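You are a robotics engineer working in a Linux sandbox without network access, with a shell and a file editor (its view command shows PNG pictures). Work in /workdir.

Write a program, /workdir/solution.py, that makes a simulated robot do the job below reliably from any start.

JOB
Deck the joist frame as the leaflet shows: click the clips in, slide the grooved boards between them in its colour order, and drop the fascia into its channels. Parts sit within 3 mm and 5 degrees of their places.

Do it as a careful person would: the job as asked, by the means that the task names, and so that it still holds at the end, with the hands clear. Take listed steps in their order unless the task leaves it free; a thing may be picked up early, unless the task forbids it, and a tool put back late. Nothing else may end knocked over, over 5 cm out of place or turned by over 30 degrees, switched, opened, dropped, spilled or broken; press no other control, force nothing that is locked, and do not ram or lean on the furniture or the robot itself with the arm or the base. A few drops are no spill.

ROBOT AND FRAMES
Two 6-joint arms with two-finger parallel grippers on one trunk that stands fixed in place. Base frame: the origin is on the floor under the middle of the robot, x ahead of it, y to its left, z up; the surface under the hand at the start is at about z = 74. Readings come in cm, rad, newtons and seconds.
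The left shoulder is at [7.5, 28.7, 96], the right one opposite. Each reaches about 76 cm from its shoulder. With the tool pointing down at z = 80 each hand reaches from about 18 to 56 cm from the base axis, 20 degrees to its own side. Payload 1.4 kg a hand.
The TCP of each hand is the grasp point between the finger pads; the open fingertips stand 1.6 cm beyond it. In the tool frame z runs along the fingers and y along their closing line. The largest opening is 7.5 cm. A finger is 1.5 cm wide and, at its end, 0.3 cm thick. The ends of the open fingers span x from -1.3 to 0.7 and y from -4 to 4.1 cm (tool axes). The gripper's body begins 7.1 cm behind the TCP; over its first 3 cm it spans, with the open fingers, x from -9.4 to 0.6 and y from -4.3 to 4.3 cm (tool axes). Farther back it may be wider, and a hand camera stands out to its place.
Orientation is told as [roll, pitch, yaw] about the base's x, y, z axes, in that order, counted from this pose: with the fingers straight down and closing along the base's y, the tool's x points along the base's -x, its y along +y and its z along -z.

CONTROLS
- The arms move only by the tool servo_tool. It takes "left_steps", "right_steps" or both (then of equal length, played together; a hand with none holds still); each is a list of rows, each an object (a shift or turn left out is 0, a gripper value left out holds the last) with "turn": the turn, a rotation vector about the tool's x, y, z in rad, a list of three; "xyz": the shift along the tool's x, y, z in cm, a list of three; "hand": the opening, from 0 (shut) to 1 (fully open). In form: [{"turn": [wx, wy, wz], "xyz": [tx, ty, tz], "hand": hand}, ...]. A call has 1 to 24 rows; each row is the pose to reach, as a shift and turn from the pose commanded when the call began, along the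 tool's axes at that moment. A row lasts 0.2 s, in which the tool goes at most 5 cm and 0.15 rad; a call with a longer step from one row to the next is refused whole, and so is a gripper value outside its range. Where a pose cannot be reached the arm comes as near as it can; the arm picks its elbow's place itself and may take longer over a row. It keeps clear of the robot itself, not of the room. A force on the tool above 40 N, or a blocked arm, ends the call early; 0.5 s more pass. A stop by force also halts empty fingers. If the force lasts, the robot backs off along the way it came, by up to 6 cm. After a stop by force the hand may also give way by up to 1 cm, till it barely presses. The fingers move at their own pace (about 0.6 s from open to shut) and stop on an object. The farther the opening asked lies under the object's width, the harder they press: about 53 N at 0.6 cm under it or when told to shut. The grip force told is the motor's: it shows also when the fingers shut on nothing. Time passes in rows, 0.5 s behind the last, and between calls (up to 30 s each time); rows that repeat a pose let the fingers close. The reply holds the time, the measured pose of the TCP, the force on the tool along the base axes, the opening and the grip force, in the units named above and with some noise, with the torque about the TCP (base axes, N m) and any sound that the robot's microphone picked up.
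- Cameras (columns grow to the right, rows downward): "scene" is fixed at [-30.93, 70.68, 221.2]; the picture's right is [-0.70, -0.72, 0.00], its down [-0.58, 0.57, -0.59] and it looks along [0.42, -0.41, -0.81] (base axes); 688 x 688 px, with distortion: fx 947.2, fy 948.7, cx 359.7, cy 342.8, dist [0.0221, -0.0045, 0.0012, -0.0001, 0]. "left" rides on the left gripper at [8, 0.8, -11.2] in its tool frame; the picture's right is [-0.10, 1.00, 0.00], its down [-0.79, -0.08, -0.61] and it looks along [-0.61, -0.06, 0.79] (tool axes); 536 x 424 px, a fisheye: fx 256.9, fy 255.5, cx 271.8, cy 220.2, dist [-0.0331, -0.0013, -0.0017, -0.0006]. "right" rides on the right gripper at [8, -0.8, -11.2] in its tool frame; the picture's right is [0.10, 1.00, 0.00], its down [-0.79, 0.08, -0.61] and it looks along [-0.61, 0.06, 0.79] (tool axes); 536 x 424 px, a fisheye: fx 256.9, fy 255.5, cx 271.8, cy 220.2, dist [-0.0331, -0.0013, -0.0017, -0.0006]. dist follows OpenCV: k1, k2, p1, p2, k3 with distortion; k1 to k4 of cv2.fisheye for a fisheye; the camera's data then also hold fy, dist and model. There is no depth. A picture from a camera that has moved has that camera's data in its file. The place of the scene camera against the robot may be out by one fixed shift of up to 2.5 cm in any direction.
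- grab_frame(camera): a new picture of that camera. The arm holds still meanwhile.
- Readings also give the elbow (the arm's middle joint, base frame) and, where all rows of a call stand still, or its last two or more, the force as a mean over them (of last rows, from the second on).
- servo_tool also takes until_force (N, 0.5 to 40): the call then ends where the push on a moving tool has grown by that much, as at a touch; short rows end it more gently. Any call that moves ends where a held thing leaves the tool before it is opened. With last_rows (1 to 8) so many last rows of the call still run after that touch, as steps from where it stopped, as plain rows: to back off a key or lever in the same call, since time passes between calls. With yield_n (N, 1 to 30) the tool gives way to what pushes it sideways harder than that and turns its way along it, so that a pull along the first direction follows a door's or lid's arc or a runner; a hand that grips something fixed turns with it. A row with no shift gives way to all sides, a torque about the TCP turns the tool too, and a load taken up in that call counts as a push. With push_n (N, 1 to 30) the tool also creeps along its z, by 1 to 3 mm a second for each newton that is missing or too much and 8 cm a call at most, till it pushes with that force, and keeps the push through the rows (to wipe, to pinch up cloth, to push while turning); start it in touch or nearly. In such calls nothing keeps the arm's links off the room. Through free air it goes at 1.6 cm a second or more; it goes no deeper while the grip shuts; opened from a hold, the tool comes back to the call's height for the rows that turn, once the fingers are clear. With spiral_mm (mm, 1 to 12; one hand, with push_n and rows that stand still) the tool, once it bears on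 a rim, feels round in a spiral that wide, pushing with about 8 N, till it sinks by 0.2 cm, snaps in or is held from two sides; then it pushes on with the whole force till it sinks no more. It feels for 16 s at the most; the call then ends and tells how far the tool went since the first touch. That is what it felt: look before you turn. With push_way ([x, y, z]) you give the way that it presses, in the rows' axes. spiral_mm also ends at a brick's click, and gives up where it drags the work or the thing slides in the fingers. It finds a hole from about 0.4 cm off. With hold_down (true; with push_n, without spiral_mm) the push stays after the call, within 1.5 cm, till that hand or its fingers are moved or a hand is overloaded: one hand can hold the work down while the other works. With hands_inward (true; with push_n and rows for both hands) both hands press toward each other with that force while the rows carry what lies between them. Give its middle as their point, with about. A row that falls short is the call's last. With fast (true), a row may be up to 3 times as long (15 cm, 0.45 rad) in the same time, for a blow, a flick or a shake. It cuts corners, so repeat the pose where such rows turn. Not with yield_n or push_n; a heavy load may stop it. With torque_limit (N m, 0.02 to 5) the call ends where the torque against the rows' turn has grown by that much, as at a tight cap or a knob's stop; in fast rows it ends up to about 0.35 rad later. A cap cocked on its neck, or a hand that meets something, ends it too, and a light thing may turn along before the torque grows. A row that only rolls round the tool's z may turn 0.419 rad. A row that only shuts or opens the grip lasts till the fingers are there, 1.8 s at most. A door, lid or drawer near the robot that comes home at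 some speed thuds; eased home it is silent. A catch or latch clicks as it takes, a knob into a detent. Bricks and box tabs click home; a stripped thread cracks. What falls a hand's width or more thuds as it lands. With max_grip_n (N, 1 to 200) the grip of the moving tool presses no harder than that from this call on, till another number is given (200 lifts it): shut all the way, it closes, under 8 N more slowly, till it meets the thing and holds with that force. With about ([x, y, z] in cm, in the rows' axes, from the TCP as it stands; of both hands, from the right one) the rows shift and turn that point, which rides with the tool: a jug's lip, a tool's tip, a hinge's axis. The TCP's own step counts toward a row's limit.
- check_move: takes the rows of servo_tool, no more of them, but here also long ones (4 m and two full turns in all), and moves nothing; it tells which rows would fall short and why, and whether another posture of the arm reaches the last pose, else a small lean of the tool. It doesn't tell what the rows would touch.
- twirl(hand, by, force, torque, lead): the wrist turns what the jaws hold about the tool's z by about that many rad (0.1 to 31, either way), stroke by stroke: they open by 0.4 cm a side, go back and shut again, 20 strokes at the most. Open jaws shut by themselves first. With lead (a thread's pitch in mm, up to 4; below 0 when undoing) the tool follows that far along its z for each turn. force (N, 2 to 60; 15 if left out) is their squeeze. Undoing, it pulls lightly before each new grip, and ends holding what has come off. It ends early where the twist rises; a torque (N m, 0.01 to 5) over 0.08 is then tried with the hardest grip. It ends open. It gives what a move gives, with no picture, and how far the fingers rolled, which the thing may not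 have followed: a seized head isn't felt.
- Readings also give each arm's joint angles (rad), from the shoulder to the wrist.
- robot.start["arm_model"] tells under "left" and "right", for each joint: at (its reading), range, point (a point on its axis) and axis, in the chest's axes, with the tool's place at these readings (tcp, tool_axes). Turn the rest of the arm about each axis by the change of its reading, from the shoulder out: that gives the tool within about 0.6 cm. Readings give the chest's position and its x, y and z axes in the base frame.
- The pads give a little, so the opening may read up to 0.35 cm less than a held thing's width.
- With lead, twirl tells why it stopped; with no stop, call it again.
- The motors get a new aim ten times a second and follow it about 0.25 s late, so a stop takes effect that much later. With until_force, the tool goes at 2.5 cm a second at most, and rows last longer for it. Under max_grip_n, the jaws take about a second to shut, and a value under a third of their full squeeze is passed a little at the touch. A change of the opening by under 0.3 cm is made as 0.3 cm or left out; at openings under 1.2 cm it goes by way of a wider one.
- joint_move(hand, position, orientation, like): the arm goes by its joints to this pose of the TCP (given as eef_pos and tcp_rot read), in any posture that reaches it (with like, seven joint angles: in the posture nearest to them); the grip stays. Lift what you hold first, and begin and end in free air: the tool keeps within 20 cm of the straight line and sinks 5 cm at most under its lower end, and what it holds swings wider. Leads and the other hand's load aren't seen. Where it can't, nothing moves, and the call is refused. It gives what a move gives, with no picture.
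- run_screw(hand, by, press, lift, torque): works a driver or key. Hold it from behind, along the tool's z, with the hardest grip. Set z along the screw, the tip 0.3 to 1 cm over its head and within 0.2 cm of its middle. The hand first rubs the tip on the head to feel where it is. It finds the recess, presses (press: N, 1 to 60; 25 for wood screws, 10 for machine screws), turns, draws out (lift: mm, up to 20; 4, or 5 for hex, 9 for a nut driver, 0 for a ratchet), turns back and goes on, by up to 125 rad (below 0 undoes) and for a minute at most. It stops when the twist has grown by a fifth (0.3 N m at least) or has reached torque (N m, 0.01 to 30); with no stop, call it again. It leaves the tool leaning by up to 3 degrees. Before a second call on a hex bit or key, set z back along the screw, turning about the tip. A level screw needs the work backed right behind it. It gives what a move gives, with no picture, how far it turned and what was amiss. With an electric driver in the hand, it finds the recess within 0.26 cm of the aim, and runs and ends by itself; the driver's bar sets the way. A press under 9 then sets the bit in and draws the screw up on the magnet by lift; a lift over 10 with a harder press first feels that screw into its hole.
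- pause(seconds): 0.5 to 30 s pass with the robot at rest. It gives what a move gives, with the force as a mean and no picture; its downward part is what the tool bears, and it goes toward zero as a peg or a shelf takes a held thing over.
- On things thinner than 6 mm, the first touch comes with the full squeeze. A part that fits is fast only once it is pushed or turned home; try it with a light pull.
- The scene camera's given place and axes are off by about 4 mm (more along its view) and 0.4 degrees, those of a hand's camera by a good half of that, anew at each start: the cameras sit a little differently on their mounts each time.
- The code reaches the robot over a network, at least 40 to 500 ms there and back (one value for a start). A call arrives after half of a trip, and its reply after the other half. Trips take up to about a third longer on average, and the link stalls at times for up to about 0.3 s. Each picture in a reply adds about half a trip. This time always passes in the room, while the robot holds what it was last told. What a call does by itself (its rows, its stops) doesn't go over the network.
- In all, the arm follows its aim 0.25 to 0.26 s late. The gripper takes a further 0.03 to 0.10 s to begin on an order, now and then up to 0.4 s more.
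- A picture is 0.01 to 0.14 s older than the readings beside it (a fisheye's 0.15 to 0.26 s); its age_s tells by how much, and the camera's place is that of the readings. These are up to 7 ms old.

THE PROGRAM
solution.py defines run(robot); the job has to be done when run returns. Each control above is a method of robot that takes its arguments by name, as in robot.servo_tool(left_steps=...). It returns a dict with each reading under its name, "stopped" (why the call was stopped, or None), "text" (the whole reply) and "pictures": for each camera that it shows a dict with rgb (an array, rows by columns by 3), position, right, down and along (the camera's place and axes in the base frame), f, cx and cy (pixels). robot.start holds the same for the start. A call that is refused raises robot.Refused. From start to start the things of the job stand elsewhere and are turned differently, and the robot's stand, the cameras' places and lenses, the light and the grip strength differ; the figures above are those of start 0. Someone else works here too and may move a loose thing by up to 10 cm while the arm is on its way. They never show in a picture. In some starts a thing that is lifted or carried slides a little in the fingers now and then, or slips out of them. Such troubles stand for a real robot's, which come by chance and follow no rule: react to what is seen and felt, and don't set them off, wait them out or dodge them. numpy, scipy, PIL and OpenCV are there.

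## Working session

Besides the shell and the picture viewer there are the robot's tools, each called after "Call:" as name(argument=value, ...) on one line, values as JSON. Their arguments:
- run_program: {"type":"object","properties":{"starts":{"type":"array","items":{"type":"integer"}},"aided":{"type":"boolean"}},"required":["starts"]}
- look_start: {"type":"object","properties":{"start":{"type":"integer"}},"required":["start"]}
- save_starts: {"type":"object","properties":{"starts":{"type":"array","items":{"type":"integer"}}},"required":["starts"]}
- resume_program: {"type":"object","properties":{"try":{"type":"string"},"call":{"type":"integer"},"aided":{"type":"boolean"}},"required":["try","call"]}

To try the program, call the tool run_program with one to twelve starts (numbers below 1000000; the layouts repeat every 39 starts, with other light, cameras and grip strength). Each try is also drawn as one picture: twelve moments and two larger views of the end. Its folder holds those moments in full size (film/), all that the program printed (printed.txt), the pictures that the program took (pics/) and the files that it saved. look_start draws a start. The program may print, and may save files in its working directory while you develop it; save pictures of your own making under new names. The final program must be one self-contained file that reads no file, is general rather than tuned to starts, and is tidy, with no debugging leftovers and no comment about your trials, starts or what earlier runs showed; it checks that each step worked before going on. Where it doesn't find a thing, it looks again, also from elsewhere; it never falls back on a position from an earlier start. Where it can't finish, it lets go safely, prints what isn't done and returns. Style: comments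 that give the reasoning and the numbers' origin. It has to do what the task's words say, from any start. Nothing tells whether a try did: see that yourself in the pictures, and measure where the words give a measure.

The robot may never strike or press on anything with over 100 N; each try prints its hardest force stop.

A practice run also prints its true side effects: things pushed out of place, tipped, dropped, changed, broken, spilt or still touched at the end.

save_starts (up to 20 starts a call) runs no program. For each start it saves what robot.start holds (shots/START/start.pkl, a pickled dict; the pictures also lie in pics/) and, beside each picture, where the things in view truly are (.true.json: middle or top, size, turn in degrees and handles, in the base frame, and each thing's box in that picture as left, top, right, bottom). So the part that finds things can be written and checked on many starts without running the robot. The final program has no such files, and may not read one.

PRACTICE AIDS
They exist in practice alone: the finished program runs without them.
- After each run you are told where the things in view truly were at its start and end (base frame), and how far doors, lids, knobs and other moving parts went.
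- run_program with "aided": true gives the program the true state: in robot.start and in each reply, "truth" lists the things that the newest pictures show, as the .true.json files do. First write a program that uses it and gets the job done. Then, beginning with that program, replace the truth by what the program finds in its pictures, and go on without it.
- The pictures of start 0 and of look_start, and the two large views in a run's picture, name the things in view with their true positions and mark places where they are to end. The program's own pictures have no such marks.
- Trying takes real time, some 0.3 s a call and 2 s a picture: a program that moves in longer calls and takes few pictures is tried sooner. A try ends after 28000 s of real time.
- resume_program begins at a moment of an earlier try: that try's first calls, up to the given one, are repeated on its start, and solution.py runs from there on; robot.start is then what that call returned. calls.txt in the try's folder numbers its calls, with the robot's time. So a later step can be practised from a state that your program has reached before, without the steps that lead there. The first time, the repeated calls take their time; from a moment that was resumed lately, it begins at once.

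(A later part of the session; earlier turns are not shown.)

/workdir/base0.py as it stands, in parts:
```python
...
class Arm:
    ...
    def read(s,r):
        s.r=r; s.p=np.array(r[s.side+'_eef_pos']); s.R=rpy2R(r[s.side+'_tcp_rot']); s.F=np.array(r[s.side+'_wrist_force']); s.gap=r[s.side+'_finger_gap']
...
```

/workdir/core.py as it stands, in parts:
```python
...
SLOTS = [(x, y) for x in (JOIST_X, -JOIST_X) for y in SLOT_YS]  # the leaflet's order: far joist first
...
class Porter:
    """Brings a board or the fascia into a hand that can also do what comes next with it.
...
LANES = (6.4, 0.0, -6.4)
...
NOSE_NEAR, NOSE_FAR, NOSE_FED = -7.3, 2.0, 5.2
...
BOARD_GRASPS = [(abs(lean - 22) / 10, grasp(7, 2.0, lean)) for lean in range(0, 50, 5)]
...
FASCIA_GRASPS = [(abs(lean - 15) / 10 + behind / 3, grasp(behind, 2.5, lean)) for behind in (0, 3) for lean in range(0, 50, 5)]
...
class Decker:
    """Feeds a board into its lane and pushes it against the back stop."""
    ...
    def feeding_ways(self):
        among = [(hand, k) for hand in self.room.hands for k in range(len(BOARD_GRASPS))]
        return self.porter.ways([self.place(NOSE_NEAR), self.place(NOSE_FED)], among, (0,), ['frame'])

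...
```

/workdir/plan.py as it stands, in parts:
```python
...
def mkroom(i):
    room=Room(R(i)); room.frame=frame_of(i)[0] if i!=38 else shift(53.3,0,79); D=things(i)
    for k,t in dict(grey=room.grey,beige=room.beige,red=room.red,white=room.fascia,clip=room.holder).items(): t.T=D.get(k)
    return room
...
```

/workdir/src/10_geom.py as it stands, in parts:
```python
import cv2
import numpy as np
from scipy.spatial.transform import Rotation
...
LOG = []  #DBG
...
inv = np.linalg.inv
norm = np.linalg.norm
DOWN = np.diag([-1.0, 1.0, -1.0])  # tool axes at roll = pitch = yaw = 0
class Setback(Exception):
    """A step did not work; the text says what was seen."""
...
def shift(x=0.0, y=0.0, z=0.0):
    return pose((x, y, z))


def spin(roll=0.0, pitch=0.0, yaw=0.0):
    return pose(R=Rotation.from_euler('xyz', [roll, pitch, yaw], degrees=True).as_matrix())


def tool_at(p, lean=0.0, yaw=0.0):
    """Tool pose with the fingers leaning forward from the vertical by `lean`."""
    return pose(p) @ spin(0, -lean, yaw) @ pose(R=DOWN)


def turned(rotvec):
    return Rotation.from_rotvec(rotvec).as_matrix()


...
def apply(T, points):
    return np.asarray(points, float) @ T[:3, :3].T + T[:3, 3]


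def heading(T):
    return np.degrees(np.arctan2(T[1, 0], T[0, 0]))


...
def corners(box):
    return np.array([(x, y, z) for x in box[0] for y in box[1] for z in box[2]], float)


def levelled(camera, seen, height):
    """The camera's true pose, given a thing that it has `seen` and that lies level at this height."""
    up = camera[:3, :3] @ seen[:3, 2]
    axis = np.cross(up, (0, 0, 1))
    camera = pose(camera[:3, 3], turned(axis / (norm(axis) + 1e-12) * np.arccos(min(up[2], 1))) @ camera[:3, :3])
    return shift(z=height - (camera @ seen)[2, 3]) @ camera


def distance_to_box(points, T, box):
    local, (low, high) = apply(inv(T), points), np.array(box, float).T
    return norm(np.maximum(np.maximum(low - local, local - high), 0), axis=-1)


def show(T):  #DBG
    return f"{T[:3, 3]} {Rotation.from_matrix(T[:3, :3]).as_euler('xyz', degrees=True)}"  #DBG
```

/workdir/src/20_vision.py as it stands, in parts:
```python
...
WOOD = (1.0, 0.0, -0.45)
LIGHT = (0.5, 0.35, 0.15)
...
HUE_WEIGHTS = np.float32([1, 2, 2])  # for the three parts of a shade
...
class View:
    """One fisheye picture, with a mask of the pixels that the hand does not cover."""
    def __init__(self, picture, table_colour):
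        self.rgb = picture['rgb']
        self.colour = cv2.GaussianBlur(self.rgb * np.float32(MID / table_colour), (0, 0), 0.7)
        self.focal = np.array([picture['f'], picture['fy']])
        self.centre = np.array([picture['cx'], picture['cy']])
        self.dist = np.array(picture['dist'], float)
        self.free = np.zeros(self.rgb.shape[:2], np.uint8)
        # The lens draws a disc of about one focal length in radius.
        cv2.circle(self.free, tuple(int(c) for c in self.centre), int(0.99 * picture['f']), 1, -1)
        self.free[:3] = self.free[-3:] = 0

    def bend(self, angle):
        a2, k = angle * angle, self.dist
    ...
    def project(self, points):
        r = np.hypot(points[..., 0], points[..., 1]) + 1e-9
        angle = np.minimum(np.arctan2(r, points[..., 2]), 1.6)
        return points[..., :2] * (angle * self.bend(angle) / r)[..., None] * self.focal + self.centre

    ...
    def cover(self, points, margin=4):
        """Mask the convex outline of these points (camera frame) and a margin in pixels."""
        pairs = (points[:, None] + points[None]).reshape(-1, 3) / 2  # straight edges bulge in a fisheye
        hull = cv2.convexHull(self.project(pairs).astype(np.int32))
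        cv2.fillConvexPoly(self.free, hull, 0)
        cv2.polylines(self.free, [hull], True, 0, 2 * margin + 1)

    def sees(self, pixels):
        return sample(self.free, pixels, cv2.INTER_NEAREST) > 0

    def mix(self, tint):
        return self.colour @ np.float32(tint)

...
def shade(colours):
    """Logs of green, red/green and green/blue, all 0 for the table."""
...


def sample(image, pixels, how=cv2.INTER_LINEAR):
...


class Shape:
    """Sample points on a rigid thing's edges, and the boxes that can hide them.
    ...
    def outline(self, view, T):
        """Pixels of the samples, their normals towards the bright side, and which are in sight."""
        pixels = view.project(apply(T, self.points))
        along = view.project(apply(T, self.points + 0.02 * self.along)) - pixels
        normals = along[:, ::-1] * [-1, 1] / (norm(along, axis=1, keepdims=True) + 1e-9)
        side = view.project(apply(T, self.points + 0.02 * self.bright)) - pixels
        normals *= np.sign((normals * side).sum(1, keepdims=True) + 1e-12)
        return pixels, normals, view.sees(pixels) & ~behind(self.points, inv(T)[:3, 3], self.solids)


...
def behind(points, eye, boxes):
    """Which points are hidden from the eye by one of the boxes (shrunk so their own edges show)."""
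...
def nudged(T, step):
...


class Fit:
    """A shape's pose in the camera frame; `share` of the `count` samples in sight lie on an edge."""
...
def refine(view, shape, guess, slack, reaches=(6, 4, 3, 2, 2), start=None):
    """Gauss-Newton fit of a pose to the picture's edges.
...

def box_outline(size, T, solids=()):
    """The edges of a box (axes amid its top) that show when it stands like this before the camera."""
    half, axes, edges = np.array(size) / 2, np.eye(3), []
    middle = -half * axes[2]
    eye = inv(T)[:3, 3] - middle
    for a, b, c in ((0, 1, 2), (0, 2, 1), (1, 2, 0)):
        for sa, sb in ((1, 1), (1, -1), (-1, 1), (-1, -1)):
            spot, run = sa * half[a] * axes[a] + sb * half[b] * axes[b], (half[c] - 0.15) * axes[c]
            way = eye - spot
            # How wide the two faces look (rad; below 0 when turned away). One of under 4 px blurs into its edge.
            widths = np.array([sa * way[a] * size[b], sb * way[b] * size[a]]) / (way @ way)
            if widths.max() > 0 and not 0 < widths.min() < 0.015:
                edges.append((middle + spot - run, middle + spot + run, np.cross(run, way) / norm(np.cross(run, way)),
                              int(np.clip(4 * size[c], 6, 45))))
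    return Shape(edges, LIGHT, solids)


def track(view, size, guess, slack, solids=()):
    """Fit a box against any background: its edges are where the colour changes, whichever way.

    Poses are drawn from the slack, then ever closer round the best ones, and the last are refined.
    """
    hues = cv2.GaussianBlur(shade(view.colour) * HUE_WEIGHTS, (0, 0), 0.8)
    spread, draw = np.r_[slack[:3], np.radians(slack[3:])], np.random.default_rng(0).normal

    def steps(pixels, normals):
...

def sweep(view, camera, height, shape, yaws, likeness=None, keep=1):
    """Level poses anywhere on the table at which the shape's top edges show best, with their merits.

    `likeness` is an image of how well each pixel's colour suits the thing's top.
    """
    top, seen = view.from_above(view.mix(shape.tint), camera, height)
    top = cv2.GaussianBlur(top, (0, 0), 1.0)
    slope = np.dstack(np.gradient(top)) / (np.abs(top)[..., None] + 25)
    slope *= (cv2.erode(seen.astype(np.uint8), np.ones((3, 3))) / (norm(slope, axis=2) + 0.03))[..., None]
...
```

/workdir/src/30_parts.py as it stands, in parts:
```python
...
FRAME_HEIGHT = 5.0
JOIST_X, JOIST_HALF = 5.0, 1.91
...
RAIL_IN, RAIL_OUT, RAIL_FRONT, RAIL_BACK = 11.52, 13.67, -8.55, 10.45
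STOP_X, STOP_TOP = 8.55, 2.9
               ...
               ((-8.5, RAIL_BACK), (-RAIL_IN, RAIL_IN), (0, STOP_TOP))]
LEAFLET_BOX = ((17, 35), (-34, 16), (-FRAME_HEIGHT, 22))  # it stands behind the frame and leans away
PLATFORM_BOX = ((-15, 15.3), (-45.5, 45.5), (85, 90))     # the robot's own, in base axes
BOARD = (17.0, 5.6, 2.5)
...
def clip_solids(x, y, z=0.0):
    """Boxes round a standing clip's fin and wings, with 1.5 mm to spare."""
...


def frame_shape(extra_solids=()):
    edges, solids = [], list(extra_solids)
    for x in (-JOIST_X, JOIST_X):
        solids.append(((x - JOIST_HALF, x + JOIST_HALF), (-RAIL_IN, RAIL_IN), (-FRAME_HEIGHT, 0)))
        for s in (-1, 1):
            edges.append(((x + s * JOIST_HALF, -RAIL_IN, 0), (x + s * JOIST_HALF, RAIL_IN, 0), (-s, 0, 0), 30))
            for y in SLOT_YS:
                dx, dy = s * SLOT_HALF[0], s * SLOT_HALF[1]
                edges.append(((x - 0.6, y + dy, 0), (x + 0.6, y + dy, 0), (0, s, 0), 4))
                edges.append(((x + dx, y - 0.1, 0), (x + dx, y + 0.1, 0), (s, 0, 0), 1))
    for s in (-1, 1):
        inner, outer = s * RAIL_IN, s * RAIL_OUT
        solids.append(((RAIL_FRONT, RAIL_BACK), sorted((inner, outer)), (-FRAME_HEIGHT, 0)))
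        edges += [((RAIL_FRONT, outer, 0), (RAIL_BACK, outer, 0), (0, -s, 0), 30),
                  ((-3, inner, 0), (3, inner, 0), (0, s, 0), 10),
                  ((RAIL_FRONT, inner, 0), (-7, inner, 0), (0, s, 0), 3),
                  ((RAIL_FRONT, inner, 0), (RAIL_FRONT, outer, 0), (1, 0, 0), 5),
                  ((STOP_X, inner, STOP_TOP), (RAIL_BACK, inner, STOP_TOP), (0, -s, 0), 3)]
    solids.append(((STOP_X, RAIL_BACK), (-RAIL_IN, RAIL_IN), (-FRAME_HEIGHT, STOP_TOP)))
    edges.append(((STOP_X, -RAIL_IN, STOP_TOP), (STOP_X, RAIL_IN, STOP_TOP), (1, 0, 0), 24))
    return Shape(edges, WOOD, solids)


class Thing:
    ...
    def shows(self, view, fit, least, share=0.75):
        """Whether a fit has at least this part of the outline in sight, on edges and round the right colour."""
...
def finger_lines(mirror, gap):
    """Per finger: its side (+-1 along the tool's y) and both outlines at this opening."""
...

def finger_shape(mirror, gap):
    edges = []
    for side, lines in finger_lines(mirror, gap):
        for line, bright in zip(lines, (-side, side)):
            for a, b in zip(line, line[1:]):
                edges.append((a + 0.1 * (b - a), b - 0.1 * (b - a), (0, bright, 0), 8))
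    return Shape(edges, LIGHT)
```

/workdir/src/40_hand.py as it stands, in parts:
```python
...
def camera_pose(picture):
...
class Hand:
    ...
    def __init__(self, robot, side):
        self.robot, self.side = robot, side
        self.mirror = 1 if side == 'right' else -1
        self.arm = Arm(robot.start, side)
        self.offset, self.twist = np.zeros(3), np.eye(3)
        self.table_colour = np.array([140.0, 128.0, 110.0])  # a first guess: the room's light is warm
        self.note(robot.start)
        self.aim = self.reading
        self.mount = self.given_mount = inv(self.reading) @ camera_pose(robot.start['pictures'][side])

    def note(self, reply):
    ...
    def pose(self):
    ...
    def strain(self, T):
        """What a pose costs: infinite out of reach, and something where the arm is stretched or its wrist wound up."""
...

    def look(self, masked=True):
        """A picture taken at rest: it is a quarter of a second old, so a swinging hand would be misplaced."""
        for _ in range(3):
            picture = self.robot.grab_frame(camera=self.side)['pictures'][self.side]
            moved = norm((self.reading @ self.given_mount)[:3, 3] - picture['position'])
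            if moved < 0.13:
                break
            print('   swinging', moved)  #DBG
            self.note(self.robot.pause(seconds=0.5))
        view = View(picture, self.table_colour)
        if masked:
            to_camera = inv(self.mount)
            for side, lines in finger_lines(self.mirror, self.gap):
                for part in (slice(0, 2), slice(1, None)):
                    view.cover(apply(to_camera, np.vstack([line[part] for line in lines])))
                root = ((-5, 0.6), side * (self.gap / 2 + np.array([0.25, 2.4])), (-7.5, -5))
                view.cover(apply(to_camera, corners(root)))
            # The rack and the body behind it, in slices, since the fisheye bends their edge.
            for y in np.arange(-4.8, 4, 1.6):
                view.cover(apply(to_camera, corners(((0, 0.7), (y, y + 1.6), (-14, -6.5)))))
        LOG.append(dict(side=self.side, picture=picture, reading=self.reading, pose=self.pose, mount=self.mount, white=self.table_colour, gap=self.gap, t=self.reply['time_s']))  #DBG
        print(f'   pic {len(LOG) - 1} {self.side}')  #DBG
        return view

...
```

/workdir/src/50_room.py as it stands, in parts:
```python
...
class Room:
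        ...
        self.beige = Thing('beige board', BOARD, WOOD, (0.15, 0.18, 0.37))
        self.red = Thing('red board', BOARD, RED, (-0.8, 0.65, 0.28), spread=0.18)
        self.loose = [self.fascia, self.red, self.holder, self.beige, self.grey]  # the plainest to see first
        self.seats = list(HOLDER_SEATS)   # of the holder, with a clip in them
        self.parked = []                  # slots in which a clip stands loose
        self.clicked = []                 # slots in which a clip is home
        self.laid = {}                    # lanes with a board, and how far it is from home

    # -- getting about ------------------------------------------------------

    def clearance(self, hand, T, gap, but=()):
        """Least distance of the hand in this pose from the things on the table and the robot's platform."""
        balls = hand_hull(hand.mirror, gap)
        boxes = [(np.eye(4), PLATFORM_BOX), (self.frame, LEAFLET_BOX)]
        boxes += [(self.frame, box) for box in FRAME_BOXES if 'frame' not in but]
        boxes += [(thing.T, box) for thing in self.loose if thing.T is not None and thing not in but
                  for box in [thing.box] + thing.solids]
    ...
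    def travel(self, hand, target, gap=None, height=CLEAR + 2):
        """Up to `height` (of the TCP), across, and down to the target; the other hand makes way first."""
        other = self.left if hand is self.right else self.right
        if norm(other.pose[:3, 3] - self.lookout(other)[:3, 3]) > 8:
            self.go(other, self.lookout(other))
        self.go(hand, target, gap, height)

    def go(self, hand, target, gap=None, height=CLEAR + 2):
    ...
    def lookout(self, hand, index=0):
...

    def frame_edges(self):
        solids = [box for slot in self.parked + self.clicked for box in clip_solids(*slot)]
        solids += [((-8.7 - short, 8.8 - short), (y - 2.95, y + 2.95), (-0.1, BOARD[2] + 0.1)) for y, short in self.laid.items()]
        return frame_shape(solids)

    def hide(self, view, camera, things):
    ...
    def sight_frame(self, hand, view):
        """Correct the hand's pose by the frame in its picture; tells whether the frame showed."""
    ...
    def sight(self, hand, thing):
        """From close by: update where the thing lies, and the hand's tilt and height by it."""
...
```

View /workdir/v/a.png

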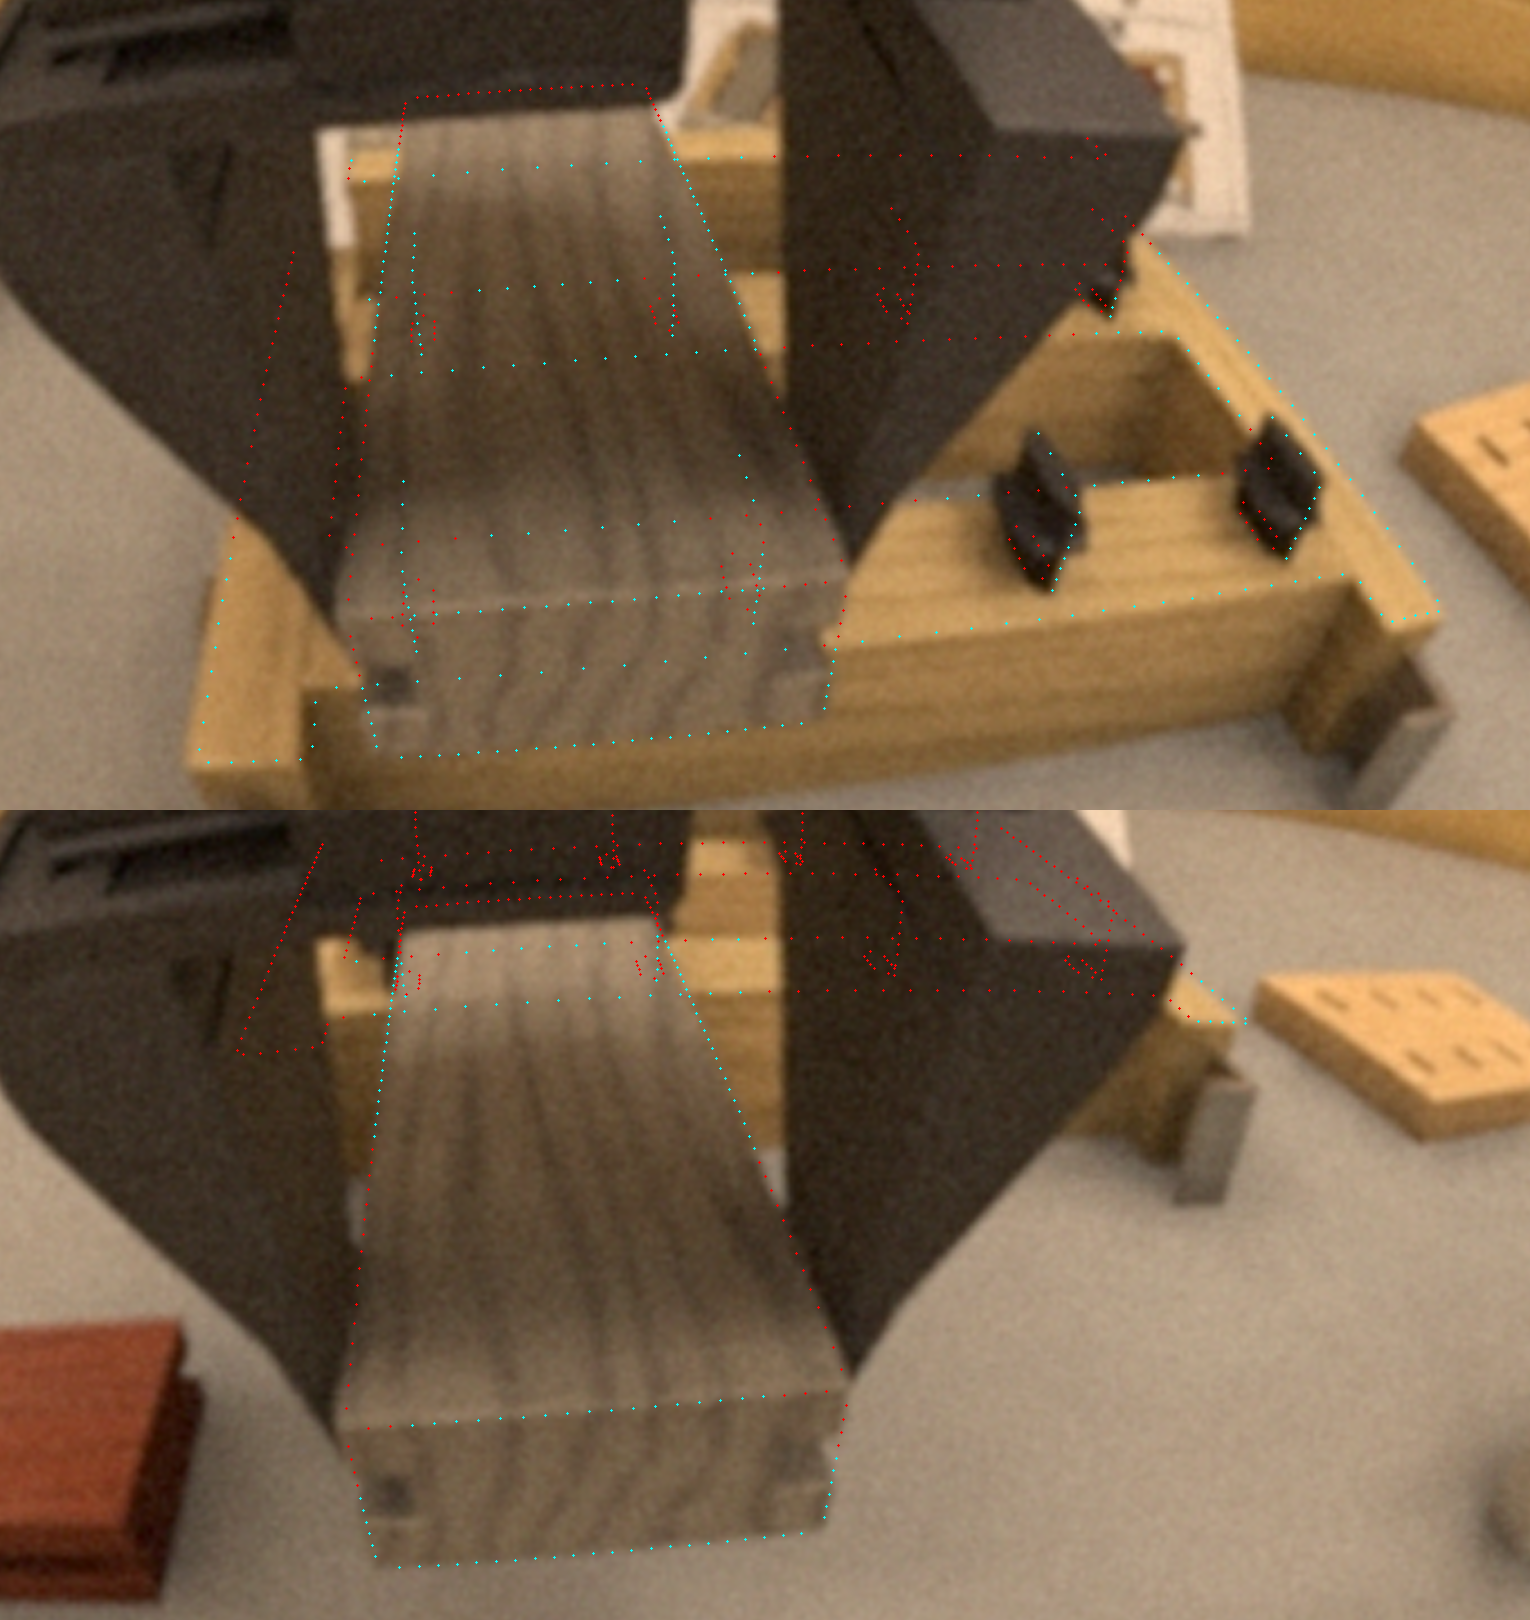

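```bash
cd /workdir && python - <<'E'
p='src/20_vision.py'; s=open(p).read()
s=s.replace('''        self.free[:3] = self.free[-3:] = 0
''','''        self.free[:3] = self.free[-3:] = 0
        self.blocks = []  # (pose before the camera, boxes) of other things that may stand in the way
''')
s=s.replace('''    def mix(self, tint):''','''    def shows(self, points):
        """Which of these points (camera frame) are in sight."""
        seen = self.sees(self.project(points))
        for T, boxes in self.blocks:
            seen &= ~behind(apply(inv(T), points), inv(T)[:3, 3], boxes)
        return seen

    def mix(self, tint):''')
s=s.replace("return pixels, normals, view.sees(pixels) & ~behind(self.points, inv(T)[:3, 3], self.solids)","return pixels, normals, view.shows(apply(T, self.points)) & ~behind(self.points, inv(T)[:3, 3], self.solids)")
s=s.replace("def box_outline(size, T, solids=()):","def box_outline(size, T):").replace("    return Shape(edges, LIGHT, solids)\n\n\ndef track","    return Shape(edges, LIGHT)\n\n\ndef track")
a=s.index("def track("); b=s.index("def sweep(")
s=s[:a]+'''def track(view, size, guess, slack):
    """Fit a box against any background: its edges are where the colour changes, whichever way.

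    Poses are drawn from the slack, then ever closer round the best ones, and the last are refined.
    """
    spread, draw = np.r_[slack[:3], np.radians(slack[3:])], np.random.default_rng(0).normal
    shape, best = box_outline(size, guess), np.zeros((1, 6))
    _, normals, seen = shape.outline(view, guess)
    blocked = ~seen & view.sees(view.project(apply(guess, shape.points)))
    for scale, width, keep in ((1, 4, 40), (0.4, 3, 20), (0.2, 2.5, 10), (0.1, 2, 4)):
        hues = cv2.GaussianBlur(shade(view.colour) * HUE_WEIGHTS, (0, 0), width / 3)
        tries = np.vstack([best, np.resize(best, (2000, 6)) + scale * draw(size=(2000, 6))])
        moves = tries * spread
        pixels = view.project(apply(guess, shape.points @ turned(moves[:, 3:]).transpose(0, 2, 1) + moves[:, None, :3]))
        steps = norm(sample(hues, pixels + width * normals) - sample(hues, pixels - width * normals), axis=-1)
        # A sample out of sight counts like a doubtful edge, and a far-fetched pose has to be clearly better.
        merit = np.where(view.sees(pixels) & ~blocked, np.tanh(steps / 0.2), 0.5).mean(1)
        best = tries[np.argsort(0.002 * (tries ** 2).sum(1) - merit)[:keep]]
    fits = []
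    for move in best * spread:
        T = nudged(guess, move)
        for reaches in ((3, 2), (2, 2)):
            shape = box_outline(size, T)
            pixels, normals, _ = shape.outline(view, T)
            sides = [sample(view.colour, pixels + way * normals) for way in (2.5, -2.5)]
            change = sides[0] - sides[1]
            change = 3 * change - 2 * change.mean(1, keepdims=True)  # hue counts threefold: grain and shadows leave it alone
            distinct = norm((shade(sides[0]) - shade(sides[1])) * HUE_WEIGHTS, axis=1, keepdims=True) > 0.05
            shape.tints = distinct * change / (norm(change, axis=1, keepdims=True) + 1e-9)
            fit = refine(view, shape, guess, slack, reaches, T)
            T = fit.T
        fits.append(fit)
    return max(fits, key=Fit.hits)


'''+s[b:]
open(p,'w').write(s)

p='src/10_geom.py'; s=open(p).read()
s=s.replace('''def levelled(''','''def grown(box, margin):
    return np.array(box, float) + (-margin, margin)


def levelled(''')
open(p,'w').write(s)

p='src/30_parts.py'; s=open(p).read()
s=s.replace('''def finger_shape(''','''def hand_boxes(gap):
    """Boxes (tool axes) round the fingers' ends, their roots, the body, the wrist and the camera."""
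    tips, roots = gap / 2 + 0.9, gap / 2 + 2.6
    return [((-3.4, 0.9), (-tips, tips), (-1.3, 1.9)), ((-6.5, 0.9), (-roots, roots), (-7, -1.3)),
            ((-9.6, 2), (-5, 5), (-10.5, -6.5)), ((-6, 6), (-6, 6), (-28, -10.5)), ((0, 10.3), (-2.3, 2.3), (-14, -10.6))]


def finger_shape(''')
open(p,'w').write(s)

p='src/40_hand.py'; s=open(p).read()
a=s.index("        view = View(picture, self.table_colour)\n"); b=s.index("        LOG.append(")
s=s[:a]+"        view = self.view(picture, self.gap) if masked else View(picture, self.table_colour)\n"+s[b:]
s=s.replace('''    def look(self, masked=True):''','''    def view(self, picture, gap):
        """A picture of this hand's camera with the hand's own parts masked."""
        view, to_camera = View(picture, self.table_colour), inv(self.mount)
        for side, lines in finger_lines(self.mirror, gap):
            for part in (slice(0, 2), slice(1, None)):
                view.cover(apply(to_camera, np.vstack([line[part] for line in lines])))
            root = ((-5, 0.6), side * (gap / 2 + np.array([0.25, 2.4])), (-7.5, -5))
            view.cover(apply(to_camera, corners(root)))
        # The rack and the body behind it, in slices, since the fisheye bends their edge.
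        for y in np.arange(-4.8, 4, 1.6):
            view.cover(apply(to_camera, corners(((0, 0.7), (y, y + 1.6), (-14, -6.5)))))
        return view

    def look(self, masked=True):''')
s=s.replace('''        self.mount = self.given_mount = inv(self.reading) @ camera_pose(robot.start['pictures'][side])
''','''        self.first_picture = robot.start['pictures'][side]
        self.mount = self.given_mount = inv(self.reading) @ camera_pose(self.first_picture)
''')
open(p,'w').write(s)

p='src/50_room.py'; s=open(p).read()
s=s.replace('''        other = self.left if hand is self.right else self.right
        if norm(other.pose[:3, 3] - self.lookout(other)[:3, 3]) > 8:
''','''        other = self.other(hand)
        if norm(other.pose[:3, 3] - self.lookout(other)[:3, 3]) > 4:
''')
s=s.replace('''    # -- getting about ---''','''    def other(self, hand):
        return self.left if hand is self.right else self.right

    # -- getting about ---''')
s=s.replace('''    def frame_edges(self):
        solids = [box for slot in self.parked + self.clicked for box in clip_solids(*slot)]
        solids += [((-8.7 - short, 8.8 - short), (y - 2.95, y + 2.95), (-0.1, BOARD[2] + 0.1)) for y, short in self.laid.items()]
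        return frame_shape(solids)
''','''    def fittings(self, but=None):
        """Boxes round the clips and boards on the frame, `but` the board in this lane."""
        solids = [box for slot in self.parked + self.clicked for box in clip_solids(*slot)]
        return solids + [((-8.7 - short, 8.8 - short), (y - 2.95, y + 2.95), (-0.1, BOARD[2] + 0.1))
                         for y, short in self.laid.items() if y != but]

    def frame_edges(self):
        return frame_shape(self.fittings())
''')
open(p,'w').write(s)
E
cat > src/65_watch.py <<'E'
# ---------------------------------------------------------------------------
# One hand watches the other's work
# ---------------------------------------------------------------------------

WATCH_GAP = 1.5  # nearly shut, the watcher's fingers hide least
# Tool poses from which to watch: frame x, distance to the work's side, height over the frame, lean, turn to the work.
POSTS = list(itertools.product(range(-30, 7, 4), (11, 15, 19, 23), (9, 13, 17, 21), (5, 20, 35), (0, 20, 40, 60, 80)))


class Watcher:
    """The idle hand's camera. The working hand's own is blind to the far end of a long part, and cannot tell
    where it is to a millimetre; part and frame in one picture from the side do.
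    """

    def __init__(self, room, worker, thing):
        self.room, self.worker, self.hand, self.thing = room, worker, room.other(worker), thing

    def blocks(self, camera, tool, gap, lane=None):
        return [(inv(camera) @ tool, hand_boxes(gap)),
                (inv(camera) @ self.room.frame, self.room.fittings(lane) + FRAME_SOLIDS)]

    def choose_post(self, places, tools, gap):
        """The post with the best sight of the thing at these places, well clear of the worker at these tool poses."""
        room, hand, thing = self.room, self.hand, self.thing
        view, edges = hand.view(hand.first_picture, WATCH_GAP), room.frame_edges()
        side = (inv(room.frame) @ places[0])[1, 3]
        rated = []
        for x, y, z, lean, yaw in POSTS:
            T = room.frame @ tool_at((x, side - hand.mirror * y, z), lean, hand.mirror * yaw)
            camera, merit = T @ hand.mount, np.inf
            if not view.sees(view.project(apply(inv(camera), [place[:3, 3] for place in places]))).any():
                continue
            for place, tool in zip(places, tools):
                view.blocks = self.blocks(camera, tool, gap)
                before = inv(camera) @ place
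                seen = view.shows(apply(before, box_outline(thing.size, before).points)).mean()
                ends = view.shows(apply(before, corners(thing.box))).reshape(2, 4).any(1).mean()
                view.blocks = [view.blocks[0], (before, [thing.box])]
                frame = edges.outline(view, inv(camera) @ room.frame)[2].sum()
                # Accuracy goes with what is in sight, both ends above all, and with nearness; a flat view blurs the top.
                way = (camera - place)[:3, 3]
                merit = min(merit, seen * ends * np.sqrt(frame) * min(way[2] / norm(way), 0.7) / norm(way))
            rated.append((merit, T))
        for merit, T in sorted(rated, key=lambda post: -post[0]):
            own = np.vstack([apply(T, corners(box)) for box in hand_boxes(WATCH_GAP)])
            apart = min(min(distance_to_box(own, tool, box).min() for box in hand_boxes(gap)) for tool in tools)
            apart = min([apart] + [distance_to_box(apply(tool, corners(box)), T, mine).min()
                                   for tool in tools for box in hand_boxes(gap) for mine in hand_boxes(WATCH_GAP)])
            if apart > 4 and hand.strain(T) < 1.5 and room.clearance(hand, T, WATCH_GAP) > 2.5:
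                print(f'POST {merit:.3f} apart {apart:.1f}', (inv(room.frame) @ T)[:3, 3] - (0, side, 0), 'lean', round(np.degrees(np.arccos(-T[2, 2]))), 'yaw', round(heading(T @ pose(R=DOWN))))  #DBG
                return T
        raise Setback(f'the {hand.side} hand finds no place to watch from')

    def take_post(self, places, tools, gap):
        self.room.go(self.hand, self.choose_post(places, tools, gap), WATCH_GAP)

    def measure(self, guess, slack, lane=None):
        """The thing's pose, or None if it is not about there."""
        room, hand, thing = self.room, self.hand, self.thing
        view = hand.look()
        worker = self.blocks(hand.camera, self.worker.pose, self.worker.gap)[0]
        view.blocks = [worker, (inv(hand.camera) @ guess, [grown(thing.box, 0.5)])]
        if not room.sight_frame(hand, view):
            raise Setback('the frame does not show')
        view.blocks = self.blocks(hand.camera, self.worker.pose, self.worker.gap, lane)
        fit = track(view, thing.size, inv(hand.camera) @ guess, slack)
        print(f'   watch {fit.share:.2f}/{fit.count} off {show(inv(guess) @ hand.camera @ fit.T)}')  #DBG
        LOG[-1].update(held=fit.T, size=thing.size, blocks=view.blocks, camera=hand.camera, guess=guess, slack=slack, frame=room.frame, fittings=room.fittings())  #DBG
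        return hand.camera @ fit.T if fit.share > 0.6 and fit.count > 30 else None


E
python - <<'E'
p='/workdir/src/10_geom.py'; s=open(p).read()
s=s.replace("import cv2\n","import itertools\n\nimport cv2\n",1); open(p,'w').write(s)
p='/workdir/src/30_parts.py'; s=open(p).read()
s=s.replace('''LEAFLET_BOX =''','''FRAME_SOLIDS = [((x - JOIST_HALF, x + JOIST_HALF), (-RAIL_IN, RAIL_IN), (-FRAME_HEIGHT, 0)) for x in (-JOIST_X, JOIST_X)] + \\
               [((RAIL_FRONT, RAIL_BACK), y, (-FRAME_HEIGHT, 0)) for y in ((-RAIL_OUT, -RAIL_IN), (RAIL_IN, RAIL_OUT))] + \\
               [((STOP_X, RAIL_BACK), (-RAIL_IN, RAIL_IN), (-FRAME_HEIGHT, STOP_TOP))]
LEAFLET_BOX =''')
s=s.replace('''    edges, solids = [], list(extra_solids)
''','''    edges = []
''').replace("        solids.append(((x - JOIST_HALF, x + JOIST_HALF), (-RAIL_IN, RAIL_IN), (-FRAME_HEIGHT, 0)))\n","").replace("        solids.append(((RAIL_FRONT, RAIL_BACK), sorted((inner, outer)), (-FRAME_HEIGHT, 0)))\n","").replace("    solids.append(((STOP_X, RAIL_BACK), (-RAIL_IN, RAIL_IN), (-FRAME_HEIGHT, STOP_TOP)))\n","").replace("return Shape(edges, WOOD, solids)","return Shape(edges, WOOD, FRAME_SOLIDS + list(extra_solids))")
open(p,'w').write(s)
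E
./build.sh; cat > t5.py <<'E'
from plan import *
for i in (4,3,11,37,15):
    room=mkroom(i); room.clicked=list(SLOTS); print(i,room.frame[:2,3])
    room.fascia.T=None
    for b,l in zip((room.grey,room.beige,room.red),LANES):
        d=Decker(room,b,l); ways=d.feeding_ways(); w=min(ways,key=ways.get); G=BOARD_GRASPS[w[1]][1]
        P=[d.place(NOSE_NEAR,.5),d.place(NOSE_FAR),d.place(NOSE_FED+1.5)]; t=time.time()
        Watcher(room,w[0],b).choose_post(P[:2],[p@G for p in P],5.6); room.laid[l]=0; b.T=None
    F=Porter(room,room.fascia,FASCIA_GRASPS); P=[room.frame@shift(-9.6,0,z)@spin(yaw=90) for z in (7.5,10,2.5)]
    ways=F.ways(P[::-1],but=['frame']); w=min(ways,key=ways.get); G=spin(yaw=ways[w][1])@FASCIA_GRASPS[w[1]][1]
    Watcher(room,w[0],room.fascia).choose_post(P[:1],[p@G for p in P],1.6); print(time.time()-t)
E
python t5.py
```

```text
4 [53.3 10. ]
POST 0.130 apart 6.6 [-10. -19.  21.] lean 35 yaw 40
POST 0.113 apart 6.5 [ -2. -15.  21.] lean 35 yaw 60
POST 0.098 apart 6.6 [-10. -19.  21.] lean 35 yaw 40
POST 0.126 apart 4.7 [-10. -15.  21.] lean 35 yaw 0
28.16248059272766
3 [43.3  5. ]
POST 0.133 apart 5.3 [ -2. -19.  21.] lean 20 yaw 40
POST 0.120 apart 5.3 [ -2. -19.  21.] lean 20 yaw 40
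POST 0.104 apart 5.3 [ -2. -19.  21.] lean 20 yaw 40
POST 0.127 apart 4.7 [-10.  15.  21.] lean 35 yaw 0
28.06694507598877
11 [58.3 -5. ]
POST 0.133 apart 6.9 [-10. -19.  17.] lean 20 yaw 20
POST 0.088 apart 6.4 [-2. 15. 17.] lean 35 yaw -60
POST 0.087 apart 6.9 [-10.  19.  17.] lean 20 yaw -20
POST 0.128 apart 4.7 [-10.  15.  21.] lean 35 yaw 0
27.93358302116394
37 [43.3 15. ]
POST 0.127 apart 4.8 [ -6. -19.  17.] lean 20 yaw 40
POST 0.119 apart 5.3 [ -2. -19.  21.] lean 20 yaw 40
POST 0.104 apart 5.3 [ -2. -19.  21.] lean 20 yaw 40
POST 0.125 apart 4.7 [-10. -15.  21.] lean 35 yaw 0
28.42329216003418
15 [43.3 -5. ]
POST 0.133 apart 5.3 [ -2. -19.  21.] lean 20 yaw 40
POST 0.120 apart 5.3 [ -2. -19.  21.] lean 20 yaw 40
POST 0.079 apart 5.3 [-2. 19. 21.] lean 20 yaw -40
POST 0.127 apart 4.7 [-10.  15.  21.] lean 35 yaw 0
27.43282914161682
```

```bash
cd /workdir && ls && ls src runs && wc -l src/* && cat build.sh last.sh
```

```text
ba.pkl
ba.py
base0.py
build.sh
ch.py
cl.py
co.pkl
co.py
co2.pkl
co2.py
co3.py
co4.py
core.py
distr.py
dv.py
edge.py
f0.py
fing.py
fing2.py
fpos.pkl
g1.py
g2.py
g3.py
g4.py
hull.py
kin.py
last.sh
lay.py
lib.py
m0.py
pf.py
pics
plan.py
re1.py
runs
shots
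solution.py
src
st.py
start0
t1.py
t2.py
t3.py
t4.py
t5.py
tr.py
v
vw.py
white.pkl
x3.py
x4.py
x5.py
x6.py
runs:
004_start4
005_start4
006_start4
007_start4
008_start4
009_start4
010_start4
011_start4
012_start4
013_start4
014_start4

src:
10_geom.py
20_vision.py
30_parts.py
40_hand.py
50_room.py
60_clips.py
65_watch.py
70_porter.py
75_boards.py
89_dev.py
   88 src/10_geom.py
  330 src/20_vision.py
  150 src/30_parts.py
  216 src/40_hand.py
  201 src/50_room.py
  171 src/60_clips.py
   71 src/65_watch.py
  155 src/70_porter.py
  115 src/75_boards.py
   37 src/89_dev.py
 1534 total
#!/bin/bash
# usage: build.sh [experiment.py]   (debug build)
cd /workdir; cat src/[0-9]*.py > core.py; cp core.py solution.py
if [ -n "$1" ]; then cat $1 >> solution.py; fi
python -c "import ast;ast.parse(open('solution.py').read())"
#!/bin/bash
# trace of the newest run (or of run number $1)
d=$(ls -d /workdir/runs/${1}* | tail -1); cut -c1-${2:-190} $d/trace.txt
```

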